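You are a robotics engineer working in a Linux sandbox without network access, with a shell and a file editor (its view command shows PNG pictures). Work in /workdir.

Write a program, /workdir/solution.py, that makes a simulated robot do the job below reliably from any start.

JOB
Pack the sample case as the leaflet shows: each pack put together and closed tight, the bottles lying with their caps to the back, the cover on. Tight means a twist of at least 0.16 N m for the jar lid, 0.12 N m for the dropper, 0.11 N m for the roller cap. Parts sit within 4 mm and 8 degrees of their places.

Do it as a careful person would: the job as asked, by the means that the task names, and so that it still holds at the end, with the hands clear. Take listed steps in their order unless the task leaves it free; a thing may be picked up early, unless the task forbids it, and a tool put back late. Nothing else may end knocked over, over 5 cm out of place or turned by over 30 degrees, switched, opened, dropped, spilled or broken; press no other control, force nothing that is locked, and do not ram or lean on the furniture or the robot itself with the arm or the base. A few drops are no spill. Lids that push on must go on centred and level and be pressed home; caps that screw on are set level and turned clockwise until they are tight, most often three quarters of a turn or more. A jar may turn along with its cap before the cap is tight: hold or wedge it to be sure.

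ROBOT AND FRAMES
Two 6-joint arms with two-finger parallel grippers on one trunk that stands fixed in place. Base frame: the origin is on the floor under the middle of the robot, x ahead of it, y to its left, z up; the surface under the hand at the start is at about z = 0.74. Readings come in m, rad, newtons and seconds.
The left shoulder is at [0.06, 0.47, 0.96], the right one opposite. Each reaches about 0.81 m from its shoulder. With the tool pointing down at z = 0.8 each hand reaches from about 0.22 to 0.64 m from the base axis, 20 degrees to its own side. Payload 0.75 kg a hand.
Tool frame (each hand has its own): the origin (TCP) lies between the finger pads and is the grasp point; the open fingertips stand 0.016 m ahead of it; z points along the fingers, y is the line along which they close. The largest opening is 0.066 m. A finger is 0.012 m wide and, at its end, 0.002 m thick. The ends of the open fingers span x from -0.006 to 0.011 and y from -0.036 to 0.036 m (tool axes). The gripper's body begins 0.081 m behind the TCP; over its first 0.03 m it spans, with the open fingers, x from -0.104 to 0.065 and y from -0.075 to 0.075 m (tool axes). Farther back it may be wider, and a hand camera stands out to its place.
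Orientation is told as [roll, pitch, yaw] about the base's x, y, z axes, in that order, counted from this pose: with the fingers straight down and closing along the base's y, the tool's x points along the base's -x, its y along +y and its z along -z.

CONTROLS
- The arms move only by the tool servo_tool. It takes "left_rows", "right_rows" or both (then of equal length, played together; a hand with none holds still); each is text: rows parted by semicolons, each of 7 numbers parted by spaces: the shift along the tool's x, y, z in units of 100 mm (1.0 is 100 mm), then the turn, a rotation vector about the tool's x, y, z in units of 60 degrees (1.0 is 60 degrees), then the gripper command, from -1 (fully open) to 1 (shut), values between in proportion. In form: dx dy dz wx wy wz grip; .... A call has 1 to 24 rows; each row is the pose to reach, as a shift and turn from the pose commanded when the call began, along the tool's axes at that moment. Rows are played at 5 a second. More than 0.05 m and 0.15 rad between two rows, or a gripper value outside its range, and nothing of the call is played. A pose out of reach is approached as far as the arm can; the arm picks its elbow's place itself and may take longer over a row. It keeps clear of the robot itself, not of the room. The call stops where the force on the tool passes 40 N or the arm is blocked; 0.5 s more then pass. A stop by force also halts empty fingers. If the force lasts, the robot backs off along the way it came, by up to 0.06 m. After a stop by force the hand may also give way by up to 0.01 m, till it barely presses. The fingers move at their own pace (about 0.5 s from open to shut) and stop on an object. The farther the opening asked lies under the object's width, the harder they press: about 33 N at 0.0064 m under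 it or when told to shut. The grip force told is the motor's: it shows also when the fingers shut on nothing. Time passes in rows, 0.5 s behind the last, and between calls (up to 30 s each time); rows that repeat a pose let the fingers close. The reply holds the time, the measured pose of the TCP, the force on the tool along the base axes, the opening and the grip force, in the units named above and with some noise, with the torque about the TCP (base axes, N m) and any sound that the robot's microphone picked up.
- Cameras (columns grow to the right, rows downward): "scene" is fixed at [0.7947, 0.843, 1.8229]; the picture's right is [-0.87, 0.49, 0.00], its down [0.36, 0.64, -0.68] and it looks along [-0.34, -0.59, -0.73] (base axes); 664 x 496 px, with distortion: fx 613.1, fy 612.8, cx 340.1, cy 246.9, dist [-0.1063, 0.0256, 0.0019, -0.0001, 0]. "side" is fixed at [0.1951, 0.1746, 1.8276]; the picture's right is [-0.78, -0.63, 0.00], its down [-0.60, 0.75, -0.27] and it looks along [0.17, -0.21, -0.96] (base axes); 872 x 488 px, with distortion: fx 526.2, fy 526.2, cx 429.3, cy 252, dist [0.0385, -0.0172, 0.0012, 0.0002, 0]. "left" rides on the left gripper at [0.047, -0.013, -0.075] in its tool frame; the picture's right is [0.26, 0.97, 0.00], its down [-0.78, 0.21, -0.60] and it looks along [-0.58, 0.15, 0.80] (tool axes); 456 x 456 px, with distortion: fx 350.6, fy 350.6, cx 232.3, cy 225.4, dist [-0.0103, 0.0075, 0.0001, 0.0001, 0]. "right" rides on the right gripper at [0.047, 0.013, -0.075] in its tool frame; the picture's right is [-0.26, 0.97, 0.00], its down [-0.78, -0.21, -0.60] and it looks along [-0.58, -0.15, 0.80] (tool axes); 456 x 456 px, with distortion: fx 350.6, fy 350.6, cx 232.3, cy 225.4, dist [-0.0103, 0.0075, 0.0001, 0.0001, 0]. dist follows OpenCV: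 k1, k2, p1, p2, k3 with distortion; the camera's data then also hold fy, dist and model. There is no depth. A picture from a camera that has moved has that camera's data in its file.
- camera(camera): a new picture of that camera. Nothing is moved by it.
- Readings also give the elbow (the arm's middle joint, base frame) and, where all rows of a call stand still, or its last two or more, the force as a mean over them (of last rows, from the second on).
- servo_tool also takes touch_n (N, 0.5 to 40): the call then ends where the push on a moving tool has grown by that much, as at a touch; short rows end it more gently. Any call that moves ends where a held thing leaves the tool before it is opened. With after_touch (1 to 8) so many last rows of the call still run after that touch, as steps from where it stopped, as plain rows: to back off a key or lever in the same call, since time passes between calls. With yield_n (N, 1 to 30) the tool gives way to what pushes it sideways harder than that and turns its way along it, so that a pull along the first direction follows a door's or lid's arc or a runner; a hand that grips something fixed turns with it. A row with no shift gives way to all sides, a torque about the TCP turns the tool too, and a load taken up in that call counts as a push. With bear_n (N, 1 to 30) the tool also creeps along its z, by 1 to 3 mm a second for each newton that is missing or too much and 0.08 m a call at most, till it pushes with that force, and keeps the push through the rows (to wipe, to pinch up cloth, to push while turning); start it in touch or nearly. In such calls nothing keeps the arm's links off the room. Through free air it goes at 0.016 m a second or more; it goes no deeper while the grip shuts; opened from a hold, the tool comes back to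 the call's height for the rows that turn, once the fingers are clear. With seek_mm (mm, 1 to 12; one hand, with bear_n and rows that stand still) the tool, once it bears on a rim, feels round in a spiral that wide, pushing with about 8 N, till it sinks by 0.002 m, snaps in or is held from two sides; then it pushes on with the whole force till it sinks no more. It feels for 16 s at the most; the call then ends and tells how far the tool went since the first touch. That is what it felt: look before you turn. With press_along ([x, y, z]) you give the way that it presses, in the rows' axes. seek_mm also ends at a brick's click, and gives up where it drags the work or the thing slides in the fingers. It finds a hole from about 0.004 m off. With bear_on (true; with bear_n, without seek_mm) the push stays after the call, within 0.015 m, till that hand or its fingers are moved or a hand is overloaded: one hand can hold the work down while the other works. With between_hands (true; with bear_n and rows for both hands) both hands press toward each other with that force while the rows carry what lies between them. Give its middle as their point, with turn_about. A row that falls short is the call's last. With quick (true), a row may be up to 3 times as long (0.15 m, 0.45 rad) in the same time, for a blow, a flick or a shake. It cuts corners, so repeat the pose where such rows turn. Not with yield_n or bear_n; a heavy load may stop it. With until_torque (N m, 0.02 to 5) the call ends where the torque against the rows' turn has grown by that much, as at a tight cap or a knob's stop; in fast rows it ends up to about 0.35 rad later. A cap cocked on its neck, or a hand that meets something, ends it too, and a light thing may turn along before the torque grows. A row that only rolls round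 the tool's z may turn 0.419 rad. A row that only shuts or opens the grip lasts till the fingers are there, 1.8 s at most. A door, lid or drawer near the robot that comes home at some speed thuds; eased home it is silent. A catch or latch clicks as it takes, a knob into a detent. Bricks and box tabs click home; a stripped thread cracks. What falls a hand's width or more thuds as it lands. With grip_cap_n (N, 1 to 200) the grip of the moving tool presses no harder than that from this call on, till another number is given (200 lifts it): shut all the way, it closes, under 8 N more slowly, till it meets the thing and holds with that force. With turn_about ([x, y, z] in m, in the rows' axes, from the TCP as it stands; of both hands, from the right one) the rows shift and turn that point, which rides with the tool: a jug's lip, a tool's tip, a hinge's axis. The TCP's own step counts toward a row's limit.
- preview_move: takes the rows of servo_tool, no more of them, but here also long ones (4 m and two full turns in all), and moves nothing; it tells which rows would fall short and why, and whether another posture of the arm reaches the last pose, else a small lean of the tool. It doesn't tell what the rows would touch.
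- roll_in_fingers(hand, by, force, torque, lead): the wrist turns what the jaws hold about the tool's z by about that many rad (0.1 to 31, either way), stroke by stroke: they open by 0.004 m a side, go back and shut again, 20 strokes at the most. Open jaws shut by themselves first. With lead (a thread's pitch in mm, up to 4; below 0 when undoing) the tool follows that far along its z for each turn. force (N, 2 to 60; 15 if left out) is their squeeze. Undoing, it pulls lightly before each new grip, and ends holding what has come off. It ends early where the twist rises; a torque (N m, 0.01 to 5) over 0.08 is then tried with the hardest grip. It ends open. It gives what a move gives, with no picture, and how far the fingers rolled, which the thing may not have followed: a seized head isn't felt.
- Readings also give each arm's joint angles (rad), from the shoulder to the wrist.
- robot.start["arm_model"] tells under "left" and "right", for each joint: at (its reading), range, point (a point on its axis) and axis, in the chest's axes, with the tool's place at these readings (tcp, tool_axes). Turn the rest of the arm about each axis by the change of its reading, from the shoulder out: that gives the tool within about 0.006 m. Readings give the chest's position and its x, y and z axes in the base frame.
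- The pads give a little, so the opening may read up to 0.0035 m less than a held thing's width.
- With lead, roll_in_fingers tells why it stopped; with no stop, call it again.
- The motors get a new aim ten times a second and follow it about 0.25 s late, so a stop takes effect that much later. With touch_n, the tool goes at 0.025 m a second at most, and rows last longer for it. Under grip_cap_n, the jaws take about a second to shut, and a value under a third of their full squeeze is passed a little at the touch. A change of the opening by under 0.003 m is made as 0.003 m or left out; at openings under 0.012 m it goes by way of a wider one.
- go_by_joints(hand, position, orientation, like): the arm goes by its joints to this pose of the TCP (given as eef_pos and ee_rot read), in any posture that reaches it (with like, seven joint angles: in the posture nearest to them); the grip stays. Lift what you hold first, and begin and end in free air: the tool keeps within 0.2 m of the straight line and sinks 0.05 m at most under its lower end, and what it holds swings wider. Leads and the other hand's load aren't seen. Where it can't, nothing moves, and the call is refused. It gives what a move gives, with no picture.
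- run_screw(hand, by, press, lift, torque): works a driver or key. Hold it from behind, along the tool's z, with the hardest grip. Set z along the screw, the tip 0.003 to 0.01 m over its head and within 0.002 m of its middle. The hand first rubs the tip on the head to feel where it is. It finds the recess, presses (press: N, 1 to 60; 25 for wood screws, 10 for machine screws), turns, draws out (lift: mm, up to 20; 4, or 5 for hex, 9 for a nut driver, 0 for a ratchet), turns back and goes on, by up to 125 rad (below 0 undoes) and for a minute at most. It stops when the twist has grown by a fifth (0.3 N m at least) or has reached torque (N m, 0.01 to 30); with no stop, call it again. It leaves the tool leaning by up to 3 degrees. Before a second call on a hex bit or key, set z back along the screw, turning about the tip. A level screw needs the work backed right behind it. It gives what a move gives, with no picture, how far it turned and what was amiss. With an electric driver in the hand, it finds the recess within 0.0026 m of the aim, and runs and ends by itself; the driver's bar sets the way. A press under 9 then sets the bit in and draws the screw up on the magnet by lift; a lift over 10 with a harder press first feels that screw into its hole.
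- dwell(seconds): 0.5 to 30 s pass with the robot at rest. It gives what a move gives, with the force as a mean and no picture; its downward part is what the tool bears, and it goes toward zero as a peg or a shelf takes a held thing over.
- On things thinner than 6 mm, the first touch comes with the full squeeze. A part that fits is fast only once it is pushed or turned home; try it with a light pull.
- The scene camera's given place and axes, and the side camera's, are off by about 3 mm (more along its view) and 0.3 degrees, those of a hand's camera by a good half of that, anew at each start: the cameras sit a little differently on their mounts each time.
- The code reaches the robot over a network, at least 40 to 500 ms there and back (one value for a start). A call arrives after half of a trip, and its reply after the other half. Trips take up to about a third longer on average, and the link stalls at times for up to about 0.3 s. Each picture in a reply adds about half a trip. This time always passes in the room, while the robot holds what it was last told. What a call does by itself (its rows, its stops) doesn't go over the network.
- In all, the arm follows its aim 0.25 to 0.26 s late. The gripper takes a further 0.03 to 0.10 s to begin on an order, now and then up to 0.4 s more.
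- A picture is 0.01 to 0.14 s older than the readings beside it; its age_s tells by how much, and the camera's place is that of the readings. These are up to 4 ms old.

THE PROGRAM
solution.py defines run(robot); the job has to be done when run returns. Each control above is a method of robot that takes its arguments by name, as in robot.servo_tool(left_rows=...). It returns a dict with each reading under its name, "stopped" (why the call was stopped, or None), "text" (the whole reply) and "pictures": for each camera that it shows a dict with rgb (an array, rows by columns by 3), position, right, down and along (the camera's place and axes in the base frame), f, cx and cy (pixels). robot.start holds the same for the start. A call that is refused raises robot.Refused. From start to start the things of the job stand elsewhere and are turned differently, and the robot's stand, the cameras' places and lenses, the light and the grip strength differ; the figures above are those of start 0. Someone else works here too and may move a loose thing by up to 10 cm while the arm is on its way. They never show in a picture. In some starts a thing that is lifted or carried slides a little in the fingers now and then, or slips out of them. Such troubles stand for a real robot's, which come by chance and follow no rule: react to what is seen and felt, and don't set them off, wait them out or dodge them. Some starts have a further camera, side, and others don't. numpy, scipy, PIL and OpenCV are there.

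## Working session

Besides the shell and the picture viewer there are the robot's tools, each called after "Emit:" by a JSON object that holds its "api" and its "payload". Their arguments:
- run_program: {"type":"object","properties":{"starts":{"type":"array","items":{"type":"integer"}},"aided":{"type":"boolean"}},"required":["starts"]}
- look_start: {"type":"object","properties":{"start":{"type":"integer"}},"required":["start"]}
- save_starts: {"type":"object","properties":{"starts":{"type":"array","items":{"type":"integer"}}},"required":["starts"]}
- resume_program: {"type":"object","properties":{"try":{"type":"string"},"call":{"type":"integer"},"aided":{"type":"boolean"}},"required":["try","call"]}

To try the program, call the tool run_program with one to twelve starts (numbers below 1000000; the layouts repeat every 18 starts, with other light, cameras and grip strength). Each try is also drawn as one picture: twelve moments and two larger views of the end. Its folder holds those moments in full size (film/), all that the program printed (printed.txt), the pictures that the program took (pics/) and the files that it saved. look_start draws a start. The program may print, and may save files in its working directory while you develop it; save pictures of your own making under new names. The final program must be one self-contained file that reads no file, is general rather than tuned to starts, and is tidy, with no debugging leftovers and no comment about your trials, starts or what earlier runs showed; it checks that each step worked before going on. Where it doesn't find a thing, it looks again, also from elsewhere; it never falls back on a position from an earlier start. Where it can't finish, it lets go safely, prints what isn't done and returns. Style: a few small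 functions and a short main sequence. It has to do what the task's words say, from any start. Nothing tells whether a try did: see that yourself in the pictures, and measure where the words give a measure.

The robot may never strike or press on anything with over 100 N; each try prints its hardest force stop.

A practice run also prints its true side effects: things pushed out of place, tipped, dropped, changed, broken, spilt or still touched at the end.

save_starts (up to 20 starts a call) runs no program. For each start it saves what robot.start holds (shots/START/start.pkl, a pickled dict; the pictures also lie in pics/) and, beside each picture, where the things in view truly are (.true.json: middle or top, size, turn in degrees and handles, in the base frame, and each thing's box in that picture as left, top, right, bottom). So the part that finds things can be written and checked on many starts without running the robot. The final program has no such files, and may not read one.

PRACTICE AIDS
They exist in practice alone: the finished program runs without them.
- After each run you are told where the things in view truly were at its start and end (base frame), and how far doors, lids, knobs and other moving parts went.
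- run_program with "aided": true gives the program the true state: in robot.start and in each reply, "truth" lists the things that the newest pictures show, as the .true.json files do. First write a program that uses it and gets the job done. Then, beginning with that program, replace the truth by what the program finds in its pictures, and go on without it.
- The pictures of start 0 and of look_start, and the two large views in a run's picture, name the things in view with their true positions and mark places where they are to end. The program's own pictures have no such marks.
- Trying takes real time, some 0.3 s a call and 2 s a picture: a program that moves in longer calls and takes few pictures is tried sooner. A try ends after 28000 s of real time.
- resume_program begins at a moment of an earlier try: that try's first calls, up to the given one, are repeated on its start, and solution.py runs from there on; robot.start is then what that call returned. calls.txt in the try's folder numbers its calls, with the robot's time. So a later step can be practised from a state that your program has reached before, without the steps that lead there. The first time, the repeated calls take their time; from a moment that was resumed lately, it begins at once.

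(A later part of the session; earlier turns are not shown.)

```bash
cd /workdir; cat src/i_skills.py src/f_cell.py
```

```text
# ---------------------------------------------------------------- planning grasps

ROUND, SQUARE, FLAT = np.arange(0, 360, 15), np.arange(0, 360, 90), np.array([0, 180])
TOP, SIDE, BOTTOM = (0, 10, 20, 30), (90, 75, 105, 60, 120, 50, 130), (180, 170, 160, 150)
Grip = namedtuple('Grip', 'pose width bonus')
Way = namedtuple('Way', 'score pose start')
Plan = namedtuple('Plan', 'score arm grip way')


def grips(width, station, leans, back, azimuths=ROUND):
    """Tool poses in a thing's frame, the first lean preferred. Lean is 0 from its top, 90 from its side (degrees);
    the fingertips reach `back` past its axis at the height `station` (mm)."""
    depth = shift(np.array([-3, 0, back - 16.4]) * MM)
    return [Grip(frame(Z * station * MM, heading(azimuth) * np.sin(lean * DEG) - Z * np.cos(lean * DEG),
                       heading(azimuth + side * np.pi / 2)) @ depth, width * MM, -0.05 * rank)
            for rank, lean in enumerate(leans) for azimuth in azimuths * DEG for side in ((1, -1) if lean % 180 else (1,))]


def watchful(options):
    """The grips from which the camera sees past the thing to what is under it; best if it looks a little aslant."""
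    slants = [angle(grip.pose[:3, :3] @ (CAMERA[1][:3, 3] * [1, 0, 1] - PADS), Z) / DEG for grip in options]
    return [grip._replace(bonus=grip.bonus - 0.3 * (slant < 15)) for grip, slant in zip(options, slants) if slant < 60]


FITTING = {
    'jar': grips(51.2, 26, TOP, 8),
    'cup': grips(46.8, 27, TOP, 3),
    'liner': grips(46.6, 7, TOP, 2.5),
    'lid': grips(53.4, 12, TOP, 8),
    'dropper': watchful(grips(23, 11, TOP + (45, 60), 6)),
    'insert': watchful(grips(13.8, 13.5, (60, 70, 50), 4) + grips(13.8, 13.5, TOP, 4)),
    'roller cap': watchful(grips(20, 17, (60, 70, 50), 6) + grips(20, 17, TOP, 8)),
    'perfume cap': watchful(grips(22.6, 17, TOP, 8) + grips(22.6, 17, (60, 70, 50), 6)),
    'dropper bottle': grips(32.2, 38, (120, 110, 100, 130), 4),
    'roller bottle': grips(19.8, 38, (120, 110, 100, 130), 4),
    'perfume bottle': grips(39.6, 40, (120, 110, 100, 130), 2, FLAT),
    'compact': grips(45.2, 14, TOP, 3, SQUARE),
    'cover': grips(23, 66, TOP + (40, 50), 7),
}
FOOT = {
    'jar': grips(51.2, 8, [180], 6),
    'cup': grips(40, 8, BOTTOM, 6),
    'liner': grips(33.5, 3, BOTTOM, 2.5),
    'lid': grips(53.4, 4, BOTTOM, 4),
    'dropper': grips(23, 6, SIDE, 6),
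    'insert': grips(10.6, 3, BOTTOM, 3),
    'roller cap': grips(20, 6, BOTTOM, 5),
    'perfume cap': grips(22.6, 6, BOTTOM, 5),
    'dropper bottle': grips(32.2, 8, [180], 6),
    'roller bottle': grips(19.8, 8, [180], 6),
    'perfume bottle': grips(39.6, 8, BOTTOM, 6, FLAT),
    'compact': grips(45.2, 4, BOTTOM, 3, SQUARE),
    'cover': [],
}
CARRYING = {
    **FITTING,
    'jar': FITTING['jar'] + grips(51.2, 13, SIDE, 6),
    'cup': FITTING['cup'] + grips(40.4, 12, SIDE, 6),
    'lid': FITTING['lid'] + grips(53.4, 8.5, SIDE, 6),
    'dropper': FITTING['dropper'] + grips(23, 8.5, SIDE, 6),
    'insert': grips(13.8, 12, SIDE, 4) + grips(13.8, 13, TOP, 4),
    'roller cap': grips(20, 13.5, SIDE, 6) + grips(20, 17, TOP, 8),
    'perfume cap': grips(22.6, 13.5, SIDE, 6) + grips(22.6, 17, TOP, 8),
    'dropper bottle': grips(32.2, 38, SIDE + (140, 40), 6),
    'roller bottle': grips(19.8, 38, SIDE + (140, 40, 30), 6),
    'perfume bottle': (grips(39.6, 42, SIDE + (140, 40), 5, FLAT) + grips(39.6, 54, TOP, 6, FLAT)
                       + grips(39.6, 18, (130, 140, 150), 5, FLAT)),
    'compact': FITTING['compact'] + grips(45.2, 9, SIDE, 0, SQUARE),
}
SQUEEZE = {'cup': 3 * MM, 'liner': 3 * MM}
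LIFTS = {'dropper': 82 * MM, 'cover': 65 * MM}


def grips_on(cell, thing, table):
    """A thing's grips in one of these tables; once the lid is on, the jar is taken by that."""
    lid = cell['lid']
    if lid.parent is thing and table is not FOOT:
        return [grip._replace(pose=lid.local @ grip.pose) for grip in table['lid']]
    return table[thing.name]


def spun(pose, azimuths=ROUND):
    return [pose @ turn(Z * azimuth * DEG) for azimuth in azimuths]


def backed(pose, by=45 * MM):
    return pose @ shift(-Z * by)


def raised(pose, by):
    return shift(Z * by) @ pose


def lift(thing):
    return LIFTS.get(thing.name, 40 * MM)


def wide(grip, spare=16 * MM):
    return min(grip.width + spare, WIDEST)


def ease(q):
    """From 1 for a posture far from all limits down to 0."""
    return min(1, *((q - LOWEST) / 0.4), *((HIGHEST - q) / 0.4)) - 0.05 * abs(q[3])


def best_way(cell, arm, poses, exits, opening, but=(), floor=-np.inf):
    """The best way to one of these tool poses, if any scores above floor; 2 is the most, for an easy posture with
    room round it. A straight move must be free to each of exits(pose), and the way starts at the first of them."""
    found = [(ease(q) - 0.3 * (1 + (pose @ arm.mount)[2, 2]), index, q)
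             for index, pose in enumerate(poses) if (q := arm.posture(pose)) is not None]
    best, other, nothing = None, cell.other(arm), np.zeros((0, 3))
    ignored = [cell['board'], *but] + [other] * (not cell.pack(other))
    for score, index, q in sorted(found, reverse=True):
        if score + 1 <= floor:
            break
        lines = [arm.line(q, steps(poses[index], end)) for end in exits(poses[index])]
        if None in lines:
            continue
        balls = arm.balls(q, opening)
        above, aloft = (cell[name].distance(balls[:, :3]) - balls[:, 3] for name in ('board', 'case'))
        room = min(cell.clearance(arm, [q] + sum(lines, []), opening, nothing, ignored),
                   np.minimum(above, aloft)[balls[:, 3] > 8 * MM].min())
        score = min(score, *(ease(line[-1]) + 0.2 for line in lines)) + min(room / (12 * MM), 1)
        if room > 1.5 * MM and score > floor and above.min() > 0.3 * MM:
            floor, best = score, Way(score, poses[index], lines[0][-1])
    return best


def way_down(cell, arm, thing, grip, goals, but=(), floor=-np.inf):
    """The best way to set a thing, held by this grip, at one of the goals; `but` are the things that it goes into."""
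    def exits(at):
        return [raised(at, lift(thing)), backed(at, 30 * MM)] + [raised(step @ at, 12 * MM) for step in lead]

    case = cell['case']
    lead = [case.pose @ step @ inv(case.pose) for step in SEATS[thing.name].lead if case in but]
    return best_way(cell, arm, [goal @ grip.pose for goal in goals], exits, wide(grip, 8 * MM), [*cell.on(thing), *but], floor)


def holds(cell, arms, thing, options, pose):
    """The plans to take a thing that rests at pose, the best first."""
    def exits(at):
        return [backed(at), raised(at, lift(thing))]

    slant = 0.2 if thing.shape.round else 0.4
    upright = [grip for grip in options if abs(pose[2, :3] @ grip.pose[:3, 1]) < slant and pose[2, :3] @ grip.pose[:3, 2] < -0.3]
    but = cell.on(thing.base) + [cell['case']] * bool(cell['case'].distance(carry(pose, thing.shape.middle) - Z * 15 * MM) < 0)
    found = [(arm, grip, best_way(cell, arm, [pose @ grip.pose], exits, wide(grip), but)) for arm in arms for grip in upright]
    return sorted((Plan(way.score + grip.bonus, arm, grip, way) for arm, grip, way in found if way), key=lambda plan: -plan.score)


def plan_move(cell, thing, plans, goals, but=(), floor=0.0):
    """The best of these holds for setting the thing at one of the goals, if it scores above floor."""
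    best = None
    for plan in plans:
        down = plan.score > floor and way_down(cell, plan.arm, thing, plan.grip, goals, but, floor - plan.grip.bonus)
        if down:
            floor = min(plan.score, down.score + plan.grip.bonus)
            best = plan._replace(score=floor)
    return best


def stance(shape, tipped):
    """The pose of a shape that rests at the origin, tipped by 0 (standing), 90 (lying) or other degrees."""
    corners = carry(turn(Y * tipped * DEG), shape.corners)
    return shift(-(corners.min(0) + corners.max(0) * [1, 1, 0]) / [2, 2, 1]) @ turn(Y * tipped * DEG)


def rests(thing):
    """How far a thing may be tipped (degrees) when it is set down, the nearest to its present stance first."""
    width, _, height = np.ptp(thing.shape.corners, axis=0)
    options = [90] if thing.name in ('dropper', 'insert') else [0, 180] if width > height else [0, 90]
    return sorted(options, key=lambda tipped: abs(tipped * DEG - angle(thing.pose[:3, 2], Z)))


def alike(thing, pose):
    """The poses in which a thing fills the same room."""
    return spun(pose, ROUND if thing.shape.round and abs(pose[2, 2]) < 0.5 else FLAT)


def free_places(cell, thing, tipped, count=400):
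    """Random poses on the board that leave room round the thing."""
    others = [row for row in cell.obstacles(None, [cell['board'], *cell.on(thing)]) if row[0] is not TABLE]
    skin = np.vstack([carry(inv(thing.pose) @ part.pose, part.shape.skin) for part in cell.on(thing)])
    for _ in range(count):
        x, y, yaw = cell.random.uniform(-1, 1, 3) * [0.14, 0.42, np.pi]
        place = screw([x, y, 0, 0, 0, yaw]) @ stance(thing.shape, tipped)
        points = carry(cell['board'].pose @ place, skin)
        if ((abs(carry(place, skin)[:, :2]) < [0.148, 0.42]).all()
                and all(shape.distance(carry(back, points)).min() > 18 * MM for shape, _, back in others)):
            yield cell['board'].pose @ place


# ---------------------------------------------------------------- taking and setting down

def creep_to(arm, pose, along):
    """Goes the last stretch to pose, making up the lag on the way."""
    arm.move(shift(-along * 8 * MM) @ pose)
    arm.correct()
    arm.move(shift(-along * 3 * MM) @ pose, 0.03)
    arm.correct()
    arm.move(pose, 0.03)


def close_on(arm, thing, grip):
    """Goes in from the side of the grip, shuts the fingers and tells if the thing is between them."""
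    creep_to(arm, thing.pose @ grip.pose, arm.aim[:3, 2])
    arm.grip = grip.width - SQUEEZE.get(thing.name, grip.width)
    arm.play([arm.goal] * 5)
    note('  closed on', thing.name, arm.opening * 1000, arm.lag * 1000)
    return arm.holding and -2.6 * MM < arm.opening - grip.width < 1.1 * MM


def centred(arm, thing):
    """The pose in the hand of a thing that the fingers have drawn to the middle between them."""
    local = inv(arm.pose) @ thing.pose
    return shift(-Y * carry(local, Z * np.clip((PADS - local[:3, 3]) @ local[:3, 2], 0, 0.08))[1]) @ local


def approach(cell, arm, way, opening):
    """Goes to the start of a way and takes a picture from there."""
    cell.park(cell.other(arm))
    arm.grip = opening
    cell.travel(arm, way.start)
    return cell.look(arm)


def grasp(cell, thing, plan):
    note('grasp', thing.name, plan.arm.name, plan.score, plan.way.start)
    base, view = thing.base, approach(cell, plan.arm, plan.way, wide(plan.grip))
    confirm(base, *adjust(cell, [view], resting(cell, base)))
    H.check(cell, base)
    if not close_on(plan.arm, thing, plan.grip):
        base.lose()
        raise Trouble(f'missed the {thing.name}')


def lift_off(cell, arm, thing):
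    thing.parent, thing.local = arm, centred(arm, thing)
    arm.move(raised(arm.aim, lift(thing)))
    measure_held(cell, cell.look(arm), thing)


def lower(arm, pose):
    """Goes down to pose in short steps, or till something holds the hand up; gives how far above pose it is."""
    lags = []  # dev
    for step in steps(arm.aim, pose, 4 * MM):
        lags.append(arm.lag[2] * 1000)  # dev
        if arm.lag[2] < -4.5 * MM:
            break
        arm.move(step, 0.011)
    note('    lowered', np.array(lags).round(1), arm.lag * 1000, 'tips', ((arm.balls(arm.q) @ [0, 0, 1, -1]).min() - BOARD_TOP) * 1000, 'over', (arm.pose[2, 3] - pose[2, 3]) * 1000)
    return arm.pose[2, 3] - pose[2, 3]


def present_grip(thing):
    return Grip(inv(thing.local), thing.root.opening, 0)


def carry_over(cell, thing, goals, but=()):
    """Brings a held thing above the goal that suits the arm best; gives that goal and a picture from there."""
    arm = thing.root
    way = way_down(cell, arm, thing, present_grip(thing), goals, but)
    if not way:
        raise Trouble(f'found no way to set the {thing.name} down')
    cell.travel(arm, way.start)
    goal, view = way.pose @ thing.local, cell.look(arm)
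    measure_held(cell, view, thing)
    return goal, view


def set_down(cell, thing, goals):
    arm, (goal, _) = thing.root, carry_over(cell, thing, goals)
    arm.move(raised(goal @ inv(thing.local), 6 * MM))
    arm.settle()
    lower(arm, raised(goal @ inv(thing.local), -1.5 * MM))
    let_go(arm, thing, goal)


def let_go(arm, thing, pose, parent=None, rise=0.0):
    arm.move(raised(arm.aim, rise - arm.lag[2]))
    thing.put(pose, parent)
    release(arm, 30 * MM)


def release(arm, back=45 * MM):
    arm.set_grip(arm.opening + 8 * MM)
    arm.move(backed(arm.aim, back))


def put_aside(cell, thing):
    """Sets a held thing down at a free place, if need be from a little above it; tells if there was a way."""
    for drop, tipped in itertools.product((0, 3 * MM, 6 * MM), rests(thing)):
        goals = [raised(goal, drop) for pose in free_places(cell, thing, tipped, 150) for goal in alike(thing, pose)]
        if way_down(cell, thing.root, thing, present_grip(thing), goals):
            set_down(cell, thing, goals)
            thing.put(raised(thing.pose, -drop))
            return True
    return False


def put_ready(cell, thing, rate):
    """Sets a held thing down at a free place that rates well; tells if there was one."""
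    for pose in (pose for tipped in rests(thing) if tipped < 180 for pose in free_places(cell, thing, tipped)):
        if way_down(cell, thing.root, thing, present_grip(thing), alike(thing, pose), floor=0.5) and rate(pose) > 0.9:
            set_down(cell, thing, alike(thing, pose))
            return True
    return False


def relocate(cell, thing, tipped, rate, floor):
    """Sets a thing down at a free place, if one rates above floor and an arm can take it there; with a low floor, by any grip."""
    empty_hands(cell)
    plans, best = holds(cell, cell.arms, thing, grips_on(cell, thing, CARRYING), thing.pose), None
    if floor <= 0.3:
        plans = [plan._replace(score=plan.score + max(0, 1.2 - plans[0].score)) for plan in plans]
    for pose in free_places(cell, thing, tipped):
        if floor > min(1.6, plans[0].score - 0.1 if plans else 0):
            break
        plan = plan_move(cell, thing, plans, alike(thing, pose), floor=floor)
        score = plan and min(plan.score, rate(pose))
        if plan and score > floor:
            best, floor = (plan, pose), score + 0.05
    note('relocate', thing.name, floor, best and best[1][:3, 3])
    if best:
        grasp(cell, thing, best[0])
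        lift_off(cell, best[0].arm, thing)
        set_down(cell, thing, alike(thing, best[1]))
    return bool(best)


def make_room(cell, thing):
    """Moves the nearest loose part away from a thing that is hemmed in."""
    parts = [part for part in cell.loose() if part is not thing and part.name in CARRYING and part.distance(thing.middle) < 0.08]
    return any(relocate(cell, part, rests(part)[0], lambda pose: 1.7 * (norm(pose[:3, 3] - thing.middle) > 0.14), 0.3)
               for part in sorted(parts, key=lambda part: part.distance(thing.middle)))


# ---------------------------------------------------------------- the work cell

class Cell:
    """Both arms, what is known of the things, and moves that keep clear of them."""

    def __init__(self, robot):
        self.robot = robot
        self.left, self.right = self.arms = Arm(self, 'left', 1), Arm(self, 'right', -1)
        self.things = {name: Thing(name, shape) for name, shape in SHAPES.items()}
        self.room, self.heard = [], ''
        self.random = np.random.default_rng(0)

    def __getitem__(self, name):
        return self.things[name]

    def call(self, control, **arguments):
        try:
            reply = getattr(self.robot, control)(**arguments)
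        except self.robot.Refused as refusal:
            raise Trouble(f'{control} was refused: {refusal}')
        if 'time_s' in reply:
            self.heard += ''.join(line for line in reply['text'].splitlines() if line.startswith('heard'))
            for arm in self.arms:
                arm.read(reply)
        return reply

    def other(self, arm):
        return self.right if arm is self.left else self.left

    def known(self):
        return [thing for thing in self.things.values() if thing.known]

    def loose(self):
        """The things that rest by themselves and that anybody may move."""
        return [thing for thing in self.known() if thing.parent is None and thing.name not in ('board', 'leaflet')]

    def held(self, arm):
        return next((thing for thing in self.known() if thing.parent is arm), None)

    def check_holds(self):
        """Raises Trouble if a hand no longer has its thing."""
        for arm, other in self.arms, self.arms[::-1]:
            if (thing := self.held(arm)) and not arm.holding:
                thing.put(thing.pose, other) if other.holding and not self.held(other) else thing.lose()
                raise Trouble(f'the {thing.name} slipped out of the {arm.name} hand')

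    def pack(self, root):
        """Everything that a hand carries, or a thing with all that is on it."""
        return [thing for thing in self.known() if thing.root is root]

    def on(self, thing):
        """A thing with all that is on it."""
        return [part for part in self.things.values() if thing.bears(part)]

    def look(self, arm=None):
        """A picture from a hand's camera, or else from the scene camera."""
        self.call('dwell', seconds=0.5)
        self.check_holds()
        name = arm.name if arm else 'scene'
        view = View(self.call('camera', camera=name)['pictures'][name])
        view.arm, view.hands = arm, {hand: (hand.pose, hand.opening) for hand in self.arms}
        if arm:
            view.q, view.rest = arm.q, inv(arm.shoulder @ links(arm.q)[2] @ CAMERA[arm.side]) @ view.told
            view.pose = arm.pose @ CAMERA[arm.side] @ view.rest @ screw(arm.errors[12:])
        self.furnish(view)
        return view

    def furnish(self, view):
        """Tells a view all that is known to stand in its way."""
        view.blockers = [(thing, thing.shape, thing.seen(view), 0.5 * MM) for thing in self.known()
                         if not thing.shape.clear and thing.name != 'board']
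        for hand, (pose, opening) in view.hands.items():
            tool, margin = (inv(hand.mount), 0.7 * MM) if hand is view.arm else (inv(view.pose) @ pose, 2 * MM)
            view.blockers += [((hand, k), shape, tool @ at, margin) for k, (shape, at) in enumerate(hand.pieces(opening))]
            view.blockers += [] if hand is view.arm else [(hand, PALM, tool, margin)]

    def load(self, arm):
        """Points (tool frame) on all that a hand carries."""
        back = inv(arm.pose)
        return np.vstack([np.zeros((0, 3))] + [carry(back @ thing.pose, thing.shape.skin) for thing in self.pack(arm)])

    def obstacles(self, arm, but=()):
        things = [(thing.shape, thing.pose) for thing in self.known() if thing.root is not arm and thing not in but]
        things += [(STAND, np.eye(4)), *self.room] + ([(TABLE, self['board'].pose)] if self['board'].known else [])
        return [(shape, carry(pose, shape.middle), inv(pose)) for shape, pose in things]

    def clearance(self, arm, path, opening=None, load=None, but=(), obstacles=None):
        """How far the arm and its load stay from everything else on this path, up to 40 mm."""
        load = self.load(arm) if load is None else load
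        balls = np.vstack([arm.balls(q, opening, load) for q in path])
        least = 40 * MM
        for shape, middle, back in self.obstacles(arm, but) if obstacles is None else obstacles:
            near = balls[norm(balls[:, :3] - middle, axis=1) < balls[:, 3] + shape.radius + least]
            least = np.min(shape.distance(carry(back, near[:, :3])) - near[:, 3], initial=least)
        other = self.other(arm)
        return least if other in but else min(least, between_balls(balls, other.balls(other.q)))

    def park(self, arm):
        if not self.pack(arm) and arm.goal is not arm.home:
            self.travel(arm, arm.home, alone=False)
            arm.goal = arm.home

    def rise(self, arm):
        """Lifts a hand and its load above whatever may stand on the table."""
        q, load = arm.goal, self.load(arm)
        while (arm.balls(q, None, load) @ [0, 0, 1, -1]).min() < BOARD_TOP + 0.085 and is_sound(q - 0.03 * np.eye(6)[1], 0):
            q = q - 0.03 * np.eye(6)[1]
        if q is not arm.goal:
            self.travel(arm, q, alone=False)

    @contextmanager
    def wary(self, height):
        """Keeps the arms out of the room over the table up to this height, where there may be things not yet seen."""
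        self.room.append((UNKNOWN, shift(Z * (BOARD_TOP + height))))
        try:
            yield
        finally:
            self.room.pop()

    def travel(self, arm, goal, margin=20 * MM, alone=True):
        """Takes the arm to these joint angles on a free way, which may begin and end close to things."""
        if alone:
            self.park(self.other(arm))
        start, load, obstacles = arm.goal, self.load(arm), self.obstacles(arm)
        ends = [(arm.tool(q)[:3, 3], self.clearance(arm, [q], load=load, obstacles=obstacles)) for q in (start, goal)]

        def free(a, b):
            shares = np.linspace(0, 1, int(abs((b - a) * [4, 4, 3, 2, 2, 1]).max() / 0.1) + 2)[1:]
            for share in sorted(shares, key=lambda s: round(s * len(shares)) % 4):
                q = a + share * (b - a)
                at = arm.tool(q)[:3, 3]
                needed = min(margin, *(room - 2 * MM + 0.15 * norm(at - end) for end, room in ends))
                if not is_sound(q, -0.04) or self.clearance(arm, [q], load=load, obstacles=obstacles) < needed:
                    return False
            return True

        way = find_way(start, goal, free, self.random)
        while way:
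            last = next(k for k in range(len(way) - 1, -1, -1) if k == 0 or free(arm.goal, way[k]))
            arm.swing(way[last])
            del way[:last + 1]


def between_balls(a, b):
    return (cdist(a[:, :3], b[:, :3]) - a[:, 3:] - b[:, 3]).min()


def find_way(start, goal, free, random):
    """Joint angles to pass from start to goal, each step free: straight, or by growing a tree from both ends."""
    trees, lift = ([[start]], [[goal]]), np.array([0, -1, 0, 0, 0, 0.0])
    if free(start, goal):
        return [goal]
    for count in range(1200):
        own, far = trees[count % 2], trees[1 - count % 2]
        way = own[0] if count < 8 else own[random.integers(len(own))]
        step = lift * 0.1 * (1 + count // 2) if count < 8 else random.normal(0.2 * lift, 0.3) * random.uniform(0.05, 1.2)
        new = np.clip(way[-1] + step, LOWEST + 0.05, HIGHEST - 0.05)
        if not free(way[-1], new):
            continue
        own.append(way + [new])
        meeting = min(far, key=lambda other: norm(other[-1] - new) + other[-1][1])
        if free(new, meeting[-1]):
            whole = own[-1] + meeting[::-1]
            return (whole[::-1] if count % 2 else whole)[1:]
    raise Trouble('found no free way')
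```

```bash
cd /workdir; cat src/h_measure.py src/g_calib.py src/e_things.py
```

```text
# ---------------------------------------------------------------- measuring things that are about where they should be

class Match(namedtuple('Match', 'share count')):
    """The share of an outline that lies on edges, and the number of its points in sight."""

    @property
    def evidence(self):
        return (self.share - 0.1) * self.count ** 0.5


Guess = namedtuple('Guess', 'evidence pose parent', defaults=[None])
CERTAIN = 3.5


def best_guess(guesses):
    return max(guesses, key=lambda guess: guess.evidence, default=Guess(0, None))


class Freedom:
    """How far a thing, with all that is on it, may be off: three shifts (mm) and three turns (degrees) in given axes."""

    def __init__(self, cell, thing, shifts, turns, axes):
        self.thing, self.spread = thing, np.r_[np.multiply(shifts, MM), np.multiply(turns, DEG)]
        self.parts = [(part, inv(thing.pose) @ part.pose) for part in cell.on(thing)]
        self.pivot = inv(thing.pose) @ axes

    def move(self, step):
        return self.pivot @ screw(step) @ inv(self.pivot)

    def sights(self, view):
        return [(Sight(view, part.shape, [part]), self.thing.seen(view), local) for part, local in self.parts]

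    def search(self, views, fine=MM):
        """The step, on a grid over the whole spread, with most of the outline on edges."""
        sizes = np.repeat([fine, 1.5 * fine / self.thing.shape.radius], 3)
        axes = [span(2.5 * spread, size) if spread > size else [0] for spread, size in zip(self.spread, sizes)]
        shifts, scored = grid(*axes[:3]), []
        for turned in grid(*axes[3:]):
            score = -0.5 * ((shifts / self.spread[:3]) ** 2).sum(1) - 0.5 * ((turned / self.spread[3:]) ** 2).sum()
            for sight, seen, local in (row for view in views for row in self.sights(view)):
                poses = np.repeat([seen @ self.move([0, 0, 0, *turned]) @ local], len(shifts), 0)
                outline = sight.outline(poses[0])
                poses[:, :3, 3] += shifts @ (seen @ self.pivot)[:3, :3].T
                score += sight.view.agreement(outline, poses, 1.2)
            scored.append((score.max(), *shifts[score.argmax()], *turned))
        return np.array(max(scored)[1:])


def adjust(cell, views, *freedoms, wobble=0.0, search=True):
    """Moves things to where the pictures show them; the cameras after the first may be off by wobble (mm). Gives a Match each."""
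    for view in views:
        cell.furnish(view)
    rows = [(i, len(freedoms) + k, *row) for i, freedom in enumerate(freedoms)
            for k, view in enumerate(views) for row in freedom.sights(view)]

    def place(x):
        x = x.reshape(-1, 6)
        moves = [freedom.move(step) for freedom, step in zip(freedoms, x)] + [screw(step) for step in x[len(freedoms):]]
        return [moves[k] @ seen @ moves[i] @ local for i, k, _, seen, local in rows]

    spread = [freedom.spread for freedom in freedoms] + [np.repeat([wobble * MM * (k > 0), 0], 3) for k in range(len(views))]
    first = [freedom.search(views[:1] if wobble else views) if search else np.zeros(6) for freedom in freedoms]
    reaches = (4, 4, 3, 2, 2, 2) if search else (7, 5, 4, 3, 2, 2)
    found = fit([row[2] for row in rows], place, np.ravel(spread), reaches, np.r_[np.ravel(first), [0] * 6 * len(views)], 8)
    for freedom, step in zip(freedoms, found.x.reshape(-1, 6)):
        freedom.thing.local = freedom.thing.local @ freedom.move(step)
    owners = np.array([row[0] for row in rows])
    counts = np.bincount(owners, found.count)
    matches = [Match(*pair) for pair in zip(np.bincount(owners, found.match) / np.maximum(counts, 20), counts)]
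    H.STATE.get('quiet') or note('  adjust', *[(f.thing.name, (x * [1e3, 1e3, 1e3, 57, 57, 57]).round(1).tolist(), round(float(s.share), 2)) for f, x, s in zip(freedoms, found.x.reshape(-1, 6), matches)], found.count)
    return matches


def resting(cell, thing, doubt=3.0, height=0.1):
    tilt = 2 if abs(thing.pose[2, 2] * norm(thing.pose[:2, 2])) > 0.03 else 0.05
    yaw = min(2 * doubt, 0.05 * doubt / thing.shape.radius)
    return Freedom(cell, thing, [doubt, doubt, height], [tilt, tilt, yaw], shift(thing.middle))


def in_hand(cell, thing, doubt=1.5):
    return Freedom(cell, thing, [doubt, 0.3, doubt], [1, 3 * doubt, 1], thing.root.pose @ shift(PADS))


def in_other_hand(cell, thing, doubt=2.5):
    return Freedom(cell, thing, [doubt] * 3, [doubt / 2] * 3, shift(thing.middle))


def is_absent(match):
    return match.share < 0.15 and match.count > 20


def confirm(thing, match):
    """Gives a thing up for lost if it does not show where it should."""
    if is_absent(match):
        thing.lose()
        raise Trouble(f'the {thing.name} is not where it was')


def shows_stem(view, insert):
    """Whether the end of the insert that faces the camera is plain, though its mirroring ball should be there."""
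    seen = insert.seen(view)
    disc = carry(seen, lathe((1, 17), (2.5, 17), (4, 17)) * MM)
    shades = sample(view.rgb, view.project(disc)).mean(1)
    facing = unit(seen[:3, 3]) @ seen[:3, 2] < -0.5 and not view.hidden(disc, [insert]).any()
    return facing and shades.std() < 0.15 * shades.mean()


def measure_held(cell, view, thing):
    """Measures how a thing lies in the hand, also if it has slid. Of the cover, the hand's camera sees too little."""
    start, tries = thing.local, []
    H.STATE['quiet'] = 1
    for doubt in () if thing.name == 'cover' else (1, 1.5, 4.5):
        thing.local = start
        adjust(cell, [view], in_hand(cell, thing, doubt), search=doubt > 1)
        match, = adjust(cell, [view], in_hand(cell, thing), search=False)
        tries.append(Guess(match.evidence - 0.1 * doubt, thing.local))
    thing.local = best_guess(tries).pose if tries else start
    H.STATE['quiet'] = 0
    note('  held', thing.name, np.array([t.evidence for t in tries]), tries and match.share, (small_step(shift(PADS), thing.local @ inv(start) @ shift(PADS)) * [1e3, 1e3, 1e3, 57, 57, 57]).round(1))
    if thing.name == 'insert' and shows_stem(view, thing):
        thing.local = thing.local @ shift(Z * 24 * MM) @ turn(X * np.pi)
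        raise Trouble('the insert is held upside down')


# ---------------------------------------------------------------- calibration

def grid(*axes):
    return np.array(list(itertools.product(*axes)))


def span(half, step):
    return np.arange(-round(half / step), round(half / step) + 1) * step


def looking_at(cell, arm, target, distances, count, tilt=0.9):
    """Random postures, well clear of everything, in which the hand's camera looks at the target."""
    found, obstacles = [], cell.obstacles(arm)
    for _ in range(40 * count):
        lean = heading(cell.random.uniform(0, 2 * np.pi)) * tilt * cell.random.uniform() ** 0.5
        camera = shift(target) @ turn(lean) @ turn(Z * cell.random.uniform(0, 2 * np.pi)) @ DOWN
        tool = camera @ shift(-Z * cell.random.uniform(*distances)) @ turn(-X * 10 * DEG) @ inv(arm.mount)
        q = arm.posture(tool, 0.15)
        if q is not None and cell.clearance(arm, [q], obstacles=obstacles) > 30 * MM:
            found.append(q)
        if len(found) == count:
            break
    return found


def camera_at(arm, q, rest, errors):
    return arm.tool(q, errors) @ CAMERA[arm.side] @ rest @ screw(errors[12:])


def most_telling(arm, options, count):
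    """The postures that together tell most about the arm's errors, in an order that keeps the way short."""
    rates = []
    for q in options:
        poses = [camera_at(arm, q, np.eye(4), errors) for errors in np.vstack([np.zeros(18), np.diag(ERROR_SPREAD)])]
        rates.append(np.array([small_step(poses[0], pose) for pose in poses[1:]]) / np.repeat([0.001, 0.003], 3))
    information, chosen = np.eye(18), []
    for _ in range(min(count, len(options))):
        best = np.argmax([np.linalg.slogdet(information + rate @ rate.T)[1] for rate in rates])
        information += rates[best] @ rates[best].T
        chosen.append(options.pop(best))
        del rates[best]
    order = [arm.q]
    while chosen:
        order.append(chosen.pop(np.argmin([norm(q - order[-1]) for q in chosen])))
    return order[1:]


def measure_mount(arm, views):
    """Where the camera sits on the hand, from the open fingers in its pictures."""
    sights = [Sight(view, shape, [(arm, k)], False) for view in views for k, shape in enumerate(FINGER_TIPS)]

    def place(x):
        return [inv(CAMERA[arm.side] @ screw(x)) @ pose for _, pose in arm.pieces(WIDEST)] * len(views)

    shifts = grid(span(5 * MM, 0.5 * MM), span(5 * MM, 0.5 * MM), span(9 * MM, MM), [0], [0], [0])
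    score = 0
    for sight, pose in zip(sights[:4], place(np.zeros(6))):
        poses = np.repeat(pose[None], len(shifts), 0)
        poses[:, :3, 3] -= shifts[:, :3]
        score += sight.view.agreement(sight.outline(pose), poses, 1.5)
    return fit(sights, place, ERROR_SPREAD[12:] * 3, (5, 4, 3, 2, 2), shifts[score.argmax()])


def aim_at_case(cell, view, doubt):
    """Corrects a view's pose, which may be turned by doubt (rad), by the case in its picture."""
    case = cell['case']
    cell.furnish(view)
    sight, seen = Sight(view, case.shape, [case]), case.seen(view)
    turns = grid([0], [0], [0], span(doubt, 0.007), span(doubt, 0.007), span(doubt / 2, 0.025))
    best = turns[view.agreement(sight.outline(seen), np.array([screw(-step) for step in turns]) @ seen, 1.5).argmax()]
    found = fit([sight], lambda x: [inv(screw(x)) @ seen], [0.02] * 3 + [0.1] * 3, (8, 8, 6, 4, 3, 2), best)
    view.pose = view.pose @ screw(found.x)
    cell.furnish(view)
    return found.match[0] / max(found.count[0], 50) > 0.3


def aim_at_board(cell, views):
    """Corrects the views' poses and the board's place beside the case; gives the firmness of each view's pose."""
    case, board = cell['case'], cell['board']

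    def place(x):
        return [inv(view.pose @ screw(step)) @ pose for view, step in zip(views, x[6:].reshape(-1, 6))
                for pose in (case.pose, board.pose @ screw(x[:6]))]

    found = fit([Sight(view, thing.shape, [thing]) for view in views for thing in (case, board)], place,
                [0.004, 0.004, 0, 0, 0, 0.01] + ([0.02] * 3 + [0.1] * 3) * len(views), (8, 8, 6, 4, 3, 2, 2, 2))
    board.put(board.pose @ screw(found.x[:6]))
    for view, step in zip(views, found.x[6:].reshape(-1, 6)):
        view.pose = view.pose @ screw(step)
    return [firmness(found.information[k:k + 6, k:k + 6] / 3, 0.0004, 0.0012) for k in range(3, 6 * len(views), 6)]


def firmness(information, shifted, turned):
    """Weights for the misses of a pose that a fit knows this well, and that is further off by these amounts."""
    return np.linalg.cholesky(inv(inv(information) + np.diag(np.repeat([shifted, turned], 3) ** 2))).T


def calibrate(cell, arm):
    """Finds an arm's errors from pictures of the case, taken in very different postures; gives these pictures."""
    views = []
    for q in most_telling(arm, looking_at(cell, arm, cell['case'].pose[:3, 3], (0.24, 0.36), 90), 8):
        cell.travel(arm, q, 25 * MM)
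        views.append(cell.look(arm))
    mount = measure_mount(arm, views)
    mount_weights = firmness(mount.information / 30, 0.0002, 0.0005)
    errors = np.r_[arm.errors[:12], mount.x]
    for doubt in (0.14, 0.03):
        for view in views:
            view.pose = camera_at(arm, view.q, view.rest, errors)
        good = [view for view in views if aim_at_case(cell, view, doubt)]
        weights = aim_at_board(cell, good)

        def misses(x):
            return np.concatenate([x / ERROR_SPREAD, mount_weights @ (x[12:] - mount.x)] + [
                weight @ small_step(view.pose, camera_at(arm, view.q, view.rest, x)) for view, weight in zip(good, weights)])

        errors = least_squares(misses, errors, loss='cauchy', f_scale=2.0, x_scale=ERROR_SPREAD).x
    note('calibrated', arm.name, (errors * 1000).round(1), norm(misses(errors)[18:].reshape(-1, 6), axis=1).round(1), cell['board'].pose[:2, 3] * 1000)
    if (norm(misses(errors)[24:].reshape(-1, 6), axis=1) < 7).sum() < 5:
        raise Trouble(f'could not calibrate the {arm.name} arm')
    arm.errors = errors
    return views


# ---------------------------------------------------------------- the things (mm; z runs from the foot up)

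BOARD_TOP, TABLE_TOP, FOAM_TOP = 0.75, 0.74, 26


def dome(radius, top):
    return [(radius * np.cos(a), top - radius + radius * np.sin(a)) for a in np.array([0, 30, 60, 85]) * DEG]


SHAPES = {
    'case': Shape(block(158, 254, 0, 6), np.vstack([block(144, 240, 6, 24.8), rectangle(141.6, 237.6, FOAM_TOP)]), step=4,
                  marks=[ring(27.2, FOAM_TOP, 34, 84), rectangle(48.5, 48.5, FOAM_TOP, -38, 84),
                         rectangle(108, 35.5, FOAM_TOP, 0, 18), rectangle(82.5, 22.8, FOAM_TOP, 0, -29),
                         rectangle(90, 42.4, FOAM_TOP, 0, -83)]),
    'board': Shape(block(320, 880, -10, 0), step=6),
    'leaflet': Shape(np.vstack([rectangle(2, 420, -2), rectangle(2, 420, 259, x=150)]), block(182, 418, -10, -7, x=99), step=8),
    'hanger': Shape(block(64, 60, 0, 3), block(44, 3, 3, 61.5, y=28), block(44, 3, 3, 61.5, y=-28),
                    block(48, 60, 61.5, 64.5), step=3),
    'jar': Shape(lathe((26.2, 0), (26.2, 22)), lathe((23.8, 22), (23.8, 32)), marks=[ring(21.6, 32), ring(21.7, 4.8)],
                 clear=True),
    'cup': Shape(lathe((20, 0), (20.4, 27)), lathe((24, 27), (24, 28)), marks=[ring(18.5, 28)]),
    'liner': Shape(lathe((15, 0), (17, 6.5)), lathe((23.6, 6.5), (23.6, 8))),
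    'lid': Shape(lathe((26.5, 0), (26.5, 17)), marks=[ring(24.3, 0)]),
    'dropper bottle': Shape(lathe((16.2, 0), (16.2, 52.5), (13.7, 58.2), (8.8, 61.8)), lathe((8.8, 61.8), (8.8, 76))),
    'dropper': Shape(lathe((2, -52), (3.5, -44), (3.5, 0)), lathe((11.5, 0), (11.5, 17)), lathe((6.7, 17), *dome(6.7, 42))),
    'roller bottle': Shape(lathe((8.8, 0), (9.9, 1.2), (9.9, 50.3), (8.2, 52)), lathe((7.4, 52), (7.4, 63))),
    'insert': Shape(lathe((5.2, 0), (5.4, 8)), lathe((7.5, 8), (7.5, 16)), lathe(*dome(4.5, 20)), step=1),
    'roller cap': Shape(lathe((10, 0), (10, 26.4)), marks=[ring(8.3, 0)]),
    'perfume bottle': Shape(block(23, 39.4, 0.2, 59.8), lathe((8.3, 59.8), (8.3, 71)), lathe((5.6, 71), (5.6, 82))),
    'perfume cap': Shape(lathe((11.3, 0), (11.3, 27)), marks=[ring(8.3, 0)]),
    'compact': Shape(block(45.2, 45.2, 0, 18), marks=[ring(10.9, 18), ring(13.1, 18)]),
    'cover': Shape(block(248, 152, 0, 56), lathe((11.7, 56), (11.7, 74.3)), clear=True, step=4),
}
HANGING = shift(Z * 64.5 * MM)
TABLE = Shape(block(900, 1300, -300, -10, x=285), block(3000, 200, -300, 1000, y=-750), step=500)
STAND = Shape(block(430, 1210, 760, 835, x=-30), *(np.vstack([ring(radius, z, 60, y, 12) for z in (835, top)])
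                                                   for y in (470, -470) for radius, top in ((110, 855), (80, 1020))), step=500)
UNKNOWN = Shape(block(900, 1400, -120, 0, x=640), step=500)


class Thing:
    """Something with a shape and a pose, which is given in the frame of its parent: a hand, a thing or the room."""

    def __init__(self, name, shape):
        self.name, self.shape = name, shape
        self.parent, self.local, self.last = None, None, None
        self.tight = False

    @property
    def known(self):
        return self.local is not None and (not isinstance(self.parent, Thing) or self.parent.known)

    @property
    def pose(self):
        return self.local if self.parent is None else self.parent.pose @ self.local

    @property
    def root(self):
        """The hand that carries it, or the lowest thing of its pack."""
        return self if self.parent is None else self.parent.root if isinstance(self.parent, Thing) else self.parent

    @property
    def base(self):
        """The lowest thing of its pack, case and hanger left out."""
        return self.parent if isinstance(self.parent, Thing) and self.parent.name not in ('case', 'hanger') else self

    def distance(self, points):
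        return self.shape.distance(carry(inv(self.pose), points))

    def put(self, pose, parent=None):
        self.parent, self.local = parent, pose if parent is None else inv(parent.pose) @ pose

    def lose(self):
        self.last, self.parent, self.local = self.pose, None, None

    def seen(self, view):
        """Its pose in the camera's frame when the picture was taken."""
        moved = view.hands[self.root][0] @ inv(self.root.pose) if self.root in view.hands else np.eye(4)
        return inv(view.pose) @ moved @ self.pose

    @property
    def middle(self):
        return carry(self.pose, self.shape.middle)

    def bears(self, other):
        return other is self or isinstance(other.parent, Thing) and self.bears(other.parent)
```

```bash
cd /workdir; cat harness.py | head -120; ls runs/060_start257 runs/060_start257/looks | head -30; ls runs | wc -l; df -h . | tail -1
```

```text
"""dev: loads the sources into one namespace, logs, checkpoints"""
import os
os.environ.setdefault('OPENBLAS_NUM_THREADS','1')
import sys,glob,pickle,time,types,traceback,json
import numpy as np,cv2
cv2.setNumThreads(1)
np.set_printoptions(suppress=True,linewidth=250)
sol=types.ModuleType('sol'); sys.modules['sol']=sol
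STATE=dict(calls=0,t=0,log=None,pics=0,cell=None,t0=time.time())
def note(*a):
    line=f"[{STATE['calls']} {STATE['t']:.0f}s cpu{time.process_time():.0f}] "+' '.join(str(x.round(2).tolist() if isinstance(x,np.ndarray) else round(float(x),3) if isinstance(x,(float,np.floating)) else x) for x in a)
    if STATE['log']: STATE['log'].write(line+'\n'); STATE['log'].flush()
    else: print(line)
sol.note=note; sol.H=sys.modules[__name__]
for f in sorted(glob.glob('/workdir/src/*.py')): exec(compile(open(f).read(),f,'exec'),sol.__dict__)
NAMES={'cream jar':'jar','inner cup':'cup','jar liner':'liner','jar lid':'lid','powder compact':'compact','case cover':'cover','roller insert':'insert','kitting board':'board','sample case':'case','dropper hanger':'hanger'}
class Spy:
    def __init__(s,robot): s.robot=robot; s.start=robot.start; s.Refused=robot.Refused; s.truth={}; s.take(robot.start); s.last=robot.start; s.picture=None
    def take(s,r):
        for t in r.get('truth',[]) or []:
            n=NAMES.get(t['name'],t['name']); old=s.truth.get(n)
            if 'pictures' in r and r['pictures'] or not old: s.truth[n]=dict(t,call=STATE['calls'])
    def __getattr__(s,name):
        def f(**kw):
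            STATE['calls']+=1
            try: r=getattr(s.robot,name)(**kw)
            except s.Refused as e:
                STATE['calls']-=1; note('  REFUSED',name,str(e),{k:np.round(v,3).tolist() if isinstance(v,list) else v[:60] if isinstance(v,str) else v for k,v in kw.items()},[(s.last[h+'_joint angles'],s.last[h+'_eef_pos']) for h in('left','right') if kw.get('hand',h)==h]); raise
            s.take(r); STATE['t']=r.get('time_s',STATE['t'])
            if 'time_s' in r:
                s.last=r
                extra=[l for l in r['text'].split('\n') if not l.startswith(('left_','right_','time_s','chest','truth','hardest press','stops so far','hardest force','head pan')) and 'joints allow' not in l]
                if extra: note('  said',name,extra,[r[h+'_joint angles'] for h in('left','right')] if r.get('stopped') else '')
            else: s.picture=r['pictures'][kw['camera']]; STATE['pics']+=1
            return r
        return f
def begin(robot):
    STATE['log']=open('log.txt','w'); return Spy(robot)
def save(cell,tag):
    robot=cell.robot
    if not isinstance(robot,Spy): return
    cell.robot=None
    pickle.dump((cell,STATE['calls']),open(f"cp_{STATE['calls']:04d}_{tag}.pkl",'wb')); cell.robot=robot; note('==',tag)
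def restore(robot,path):
    cell,STATE['calls']=pickle.load(open(glob.glob('/workdir/runs/'+path)[0],'rb')); cell.robot=robot; cell.heard=''
    for a in cell.arms: a.read(robot.start)
    return cell
def check(cell,*things):
    robot=cell.robot
    if not isinstance(robot,Spy) or not robot.truth: return
    out=[]
    for th in things:
        t=robot.truth.get(th.name)
        if t and th.known:
            d=(th.middle-t['centre'])*1000; tilt=sol.angle(th.pose[:3,2],sol.Z)/sol.DEG
            out.append(f"{th.name} d={d.round(1).tolist()} tilt {tilt:.0f}/{t['tilt']:.0f}"+(f" yaw {np.degrees(np.arctan2(*th.pose[1::-1,2])):.0f}/{t['yaw']:.0f}" if tilt>10 else '')+('' if t['call']>=STATE['calls']-8 else ' OLD'))
    note('    true?',*out)
def true_pose(t,name):
    s=sol; h=t['size'][2]
    if name=='board': return s.shift([*t['centre'][:2],0.75])
    if name in('case','hanger'): return s.shift([*t['centre'][:2],0.75])
    T=s.shift(t['centre'])@s.turn(s.Z*t['yaw']*s.DEG)@s.turn(s.Y*t['tilt']*s.DEG)@s.shift([0,0,-h/2])
    return T@s.shift([0,0,0.052]) if name=='dropper' else T

import copyreg
def _shape(key): return SH[key]
SH=dict(sol.SHAPES,LEAFLET=sol.TABLE,TABLE=sol.TABLE,UNKNOWN=sol.UNKNOWN,STAND=sol.STAND); KEY={id(v):k for k,v in SH.items()}
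copyreg.pickle(sol.Shape,lambda s:(_shape,(KEY[id(s)],)) if id(s) in KEY else (object.__new__,(sol.Shape,),s.__dict__))
copyreg.pickle(sol.View,lambda v:(type(None),()))
_look=sol.Cell.look
def look(cell,arm=None):
    v=_look(cell,arm); robot=cell.robot
    if isinstance(robot,Spy):
        os.makedirs('looks',exist_ok=True); cell.robot=None; v.tag=f"{STATE['calls']:04d}"
        pickle.dump((cell,arm,robot.picture,robot.truth),open(f"looks/{v.tag}.pkl",'wb')); cell.robot=robot
    return v
sol.Cell.look=look
class Fake:
    Refused=KeyError
    def __init__(s,p): s.p=p
    def dwell(s,**k): return {}
    def camera(s,camera): return {'pictures':{camera:s.p}}
def replay(path):
    cell,arm,p,truth=pickle.load(open(path,'rb')); cell.robot=Fake(p); v=_look(cell,arm); v.truth=truth; v.tag=os.path.basename(path)[:-4]; return cell,v
def overlay(cell,v,things,k=2,half=None,at=None):
    from devvis import draw
    cell.furnish(v); p=v.project(sol.carry(things[0].seen(v),things[0].shape.middle) if at is None else at)
    return draw(sol.__dict__,v,[(t.shape,t.seen(v),[t]) for t in things],k,None if half is None else (*p,half))
def show(cell,v,things,tag,k=2,half=110):
    cv2.imwrite(f"s_{STATE['calls']:04d}_{tag}.jpg",overlay(cell,v,things,k,half)[...,::-1])

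def crash():
    t,e,tb=sys.exc_info(); note('CRASH',t.__name__,e,'|',' < '.join(f'{f.name}:{f.lineno}' for f in traceback.extract_tb(tb)[::-1]))
runs/060_start257:
calls.txt
film
film.png
log.txt
looks
pics
printed.txt
solution.py

runs/060_start257/looks:
0006.pkl
0010.pkl
0014.pkl
0020.pkl
0024.pkl
0028.pkl
0034.pkl
0038.pkl
0042.pkl
154
/dev/vda        252G   17G   66G  20% /
```

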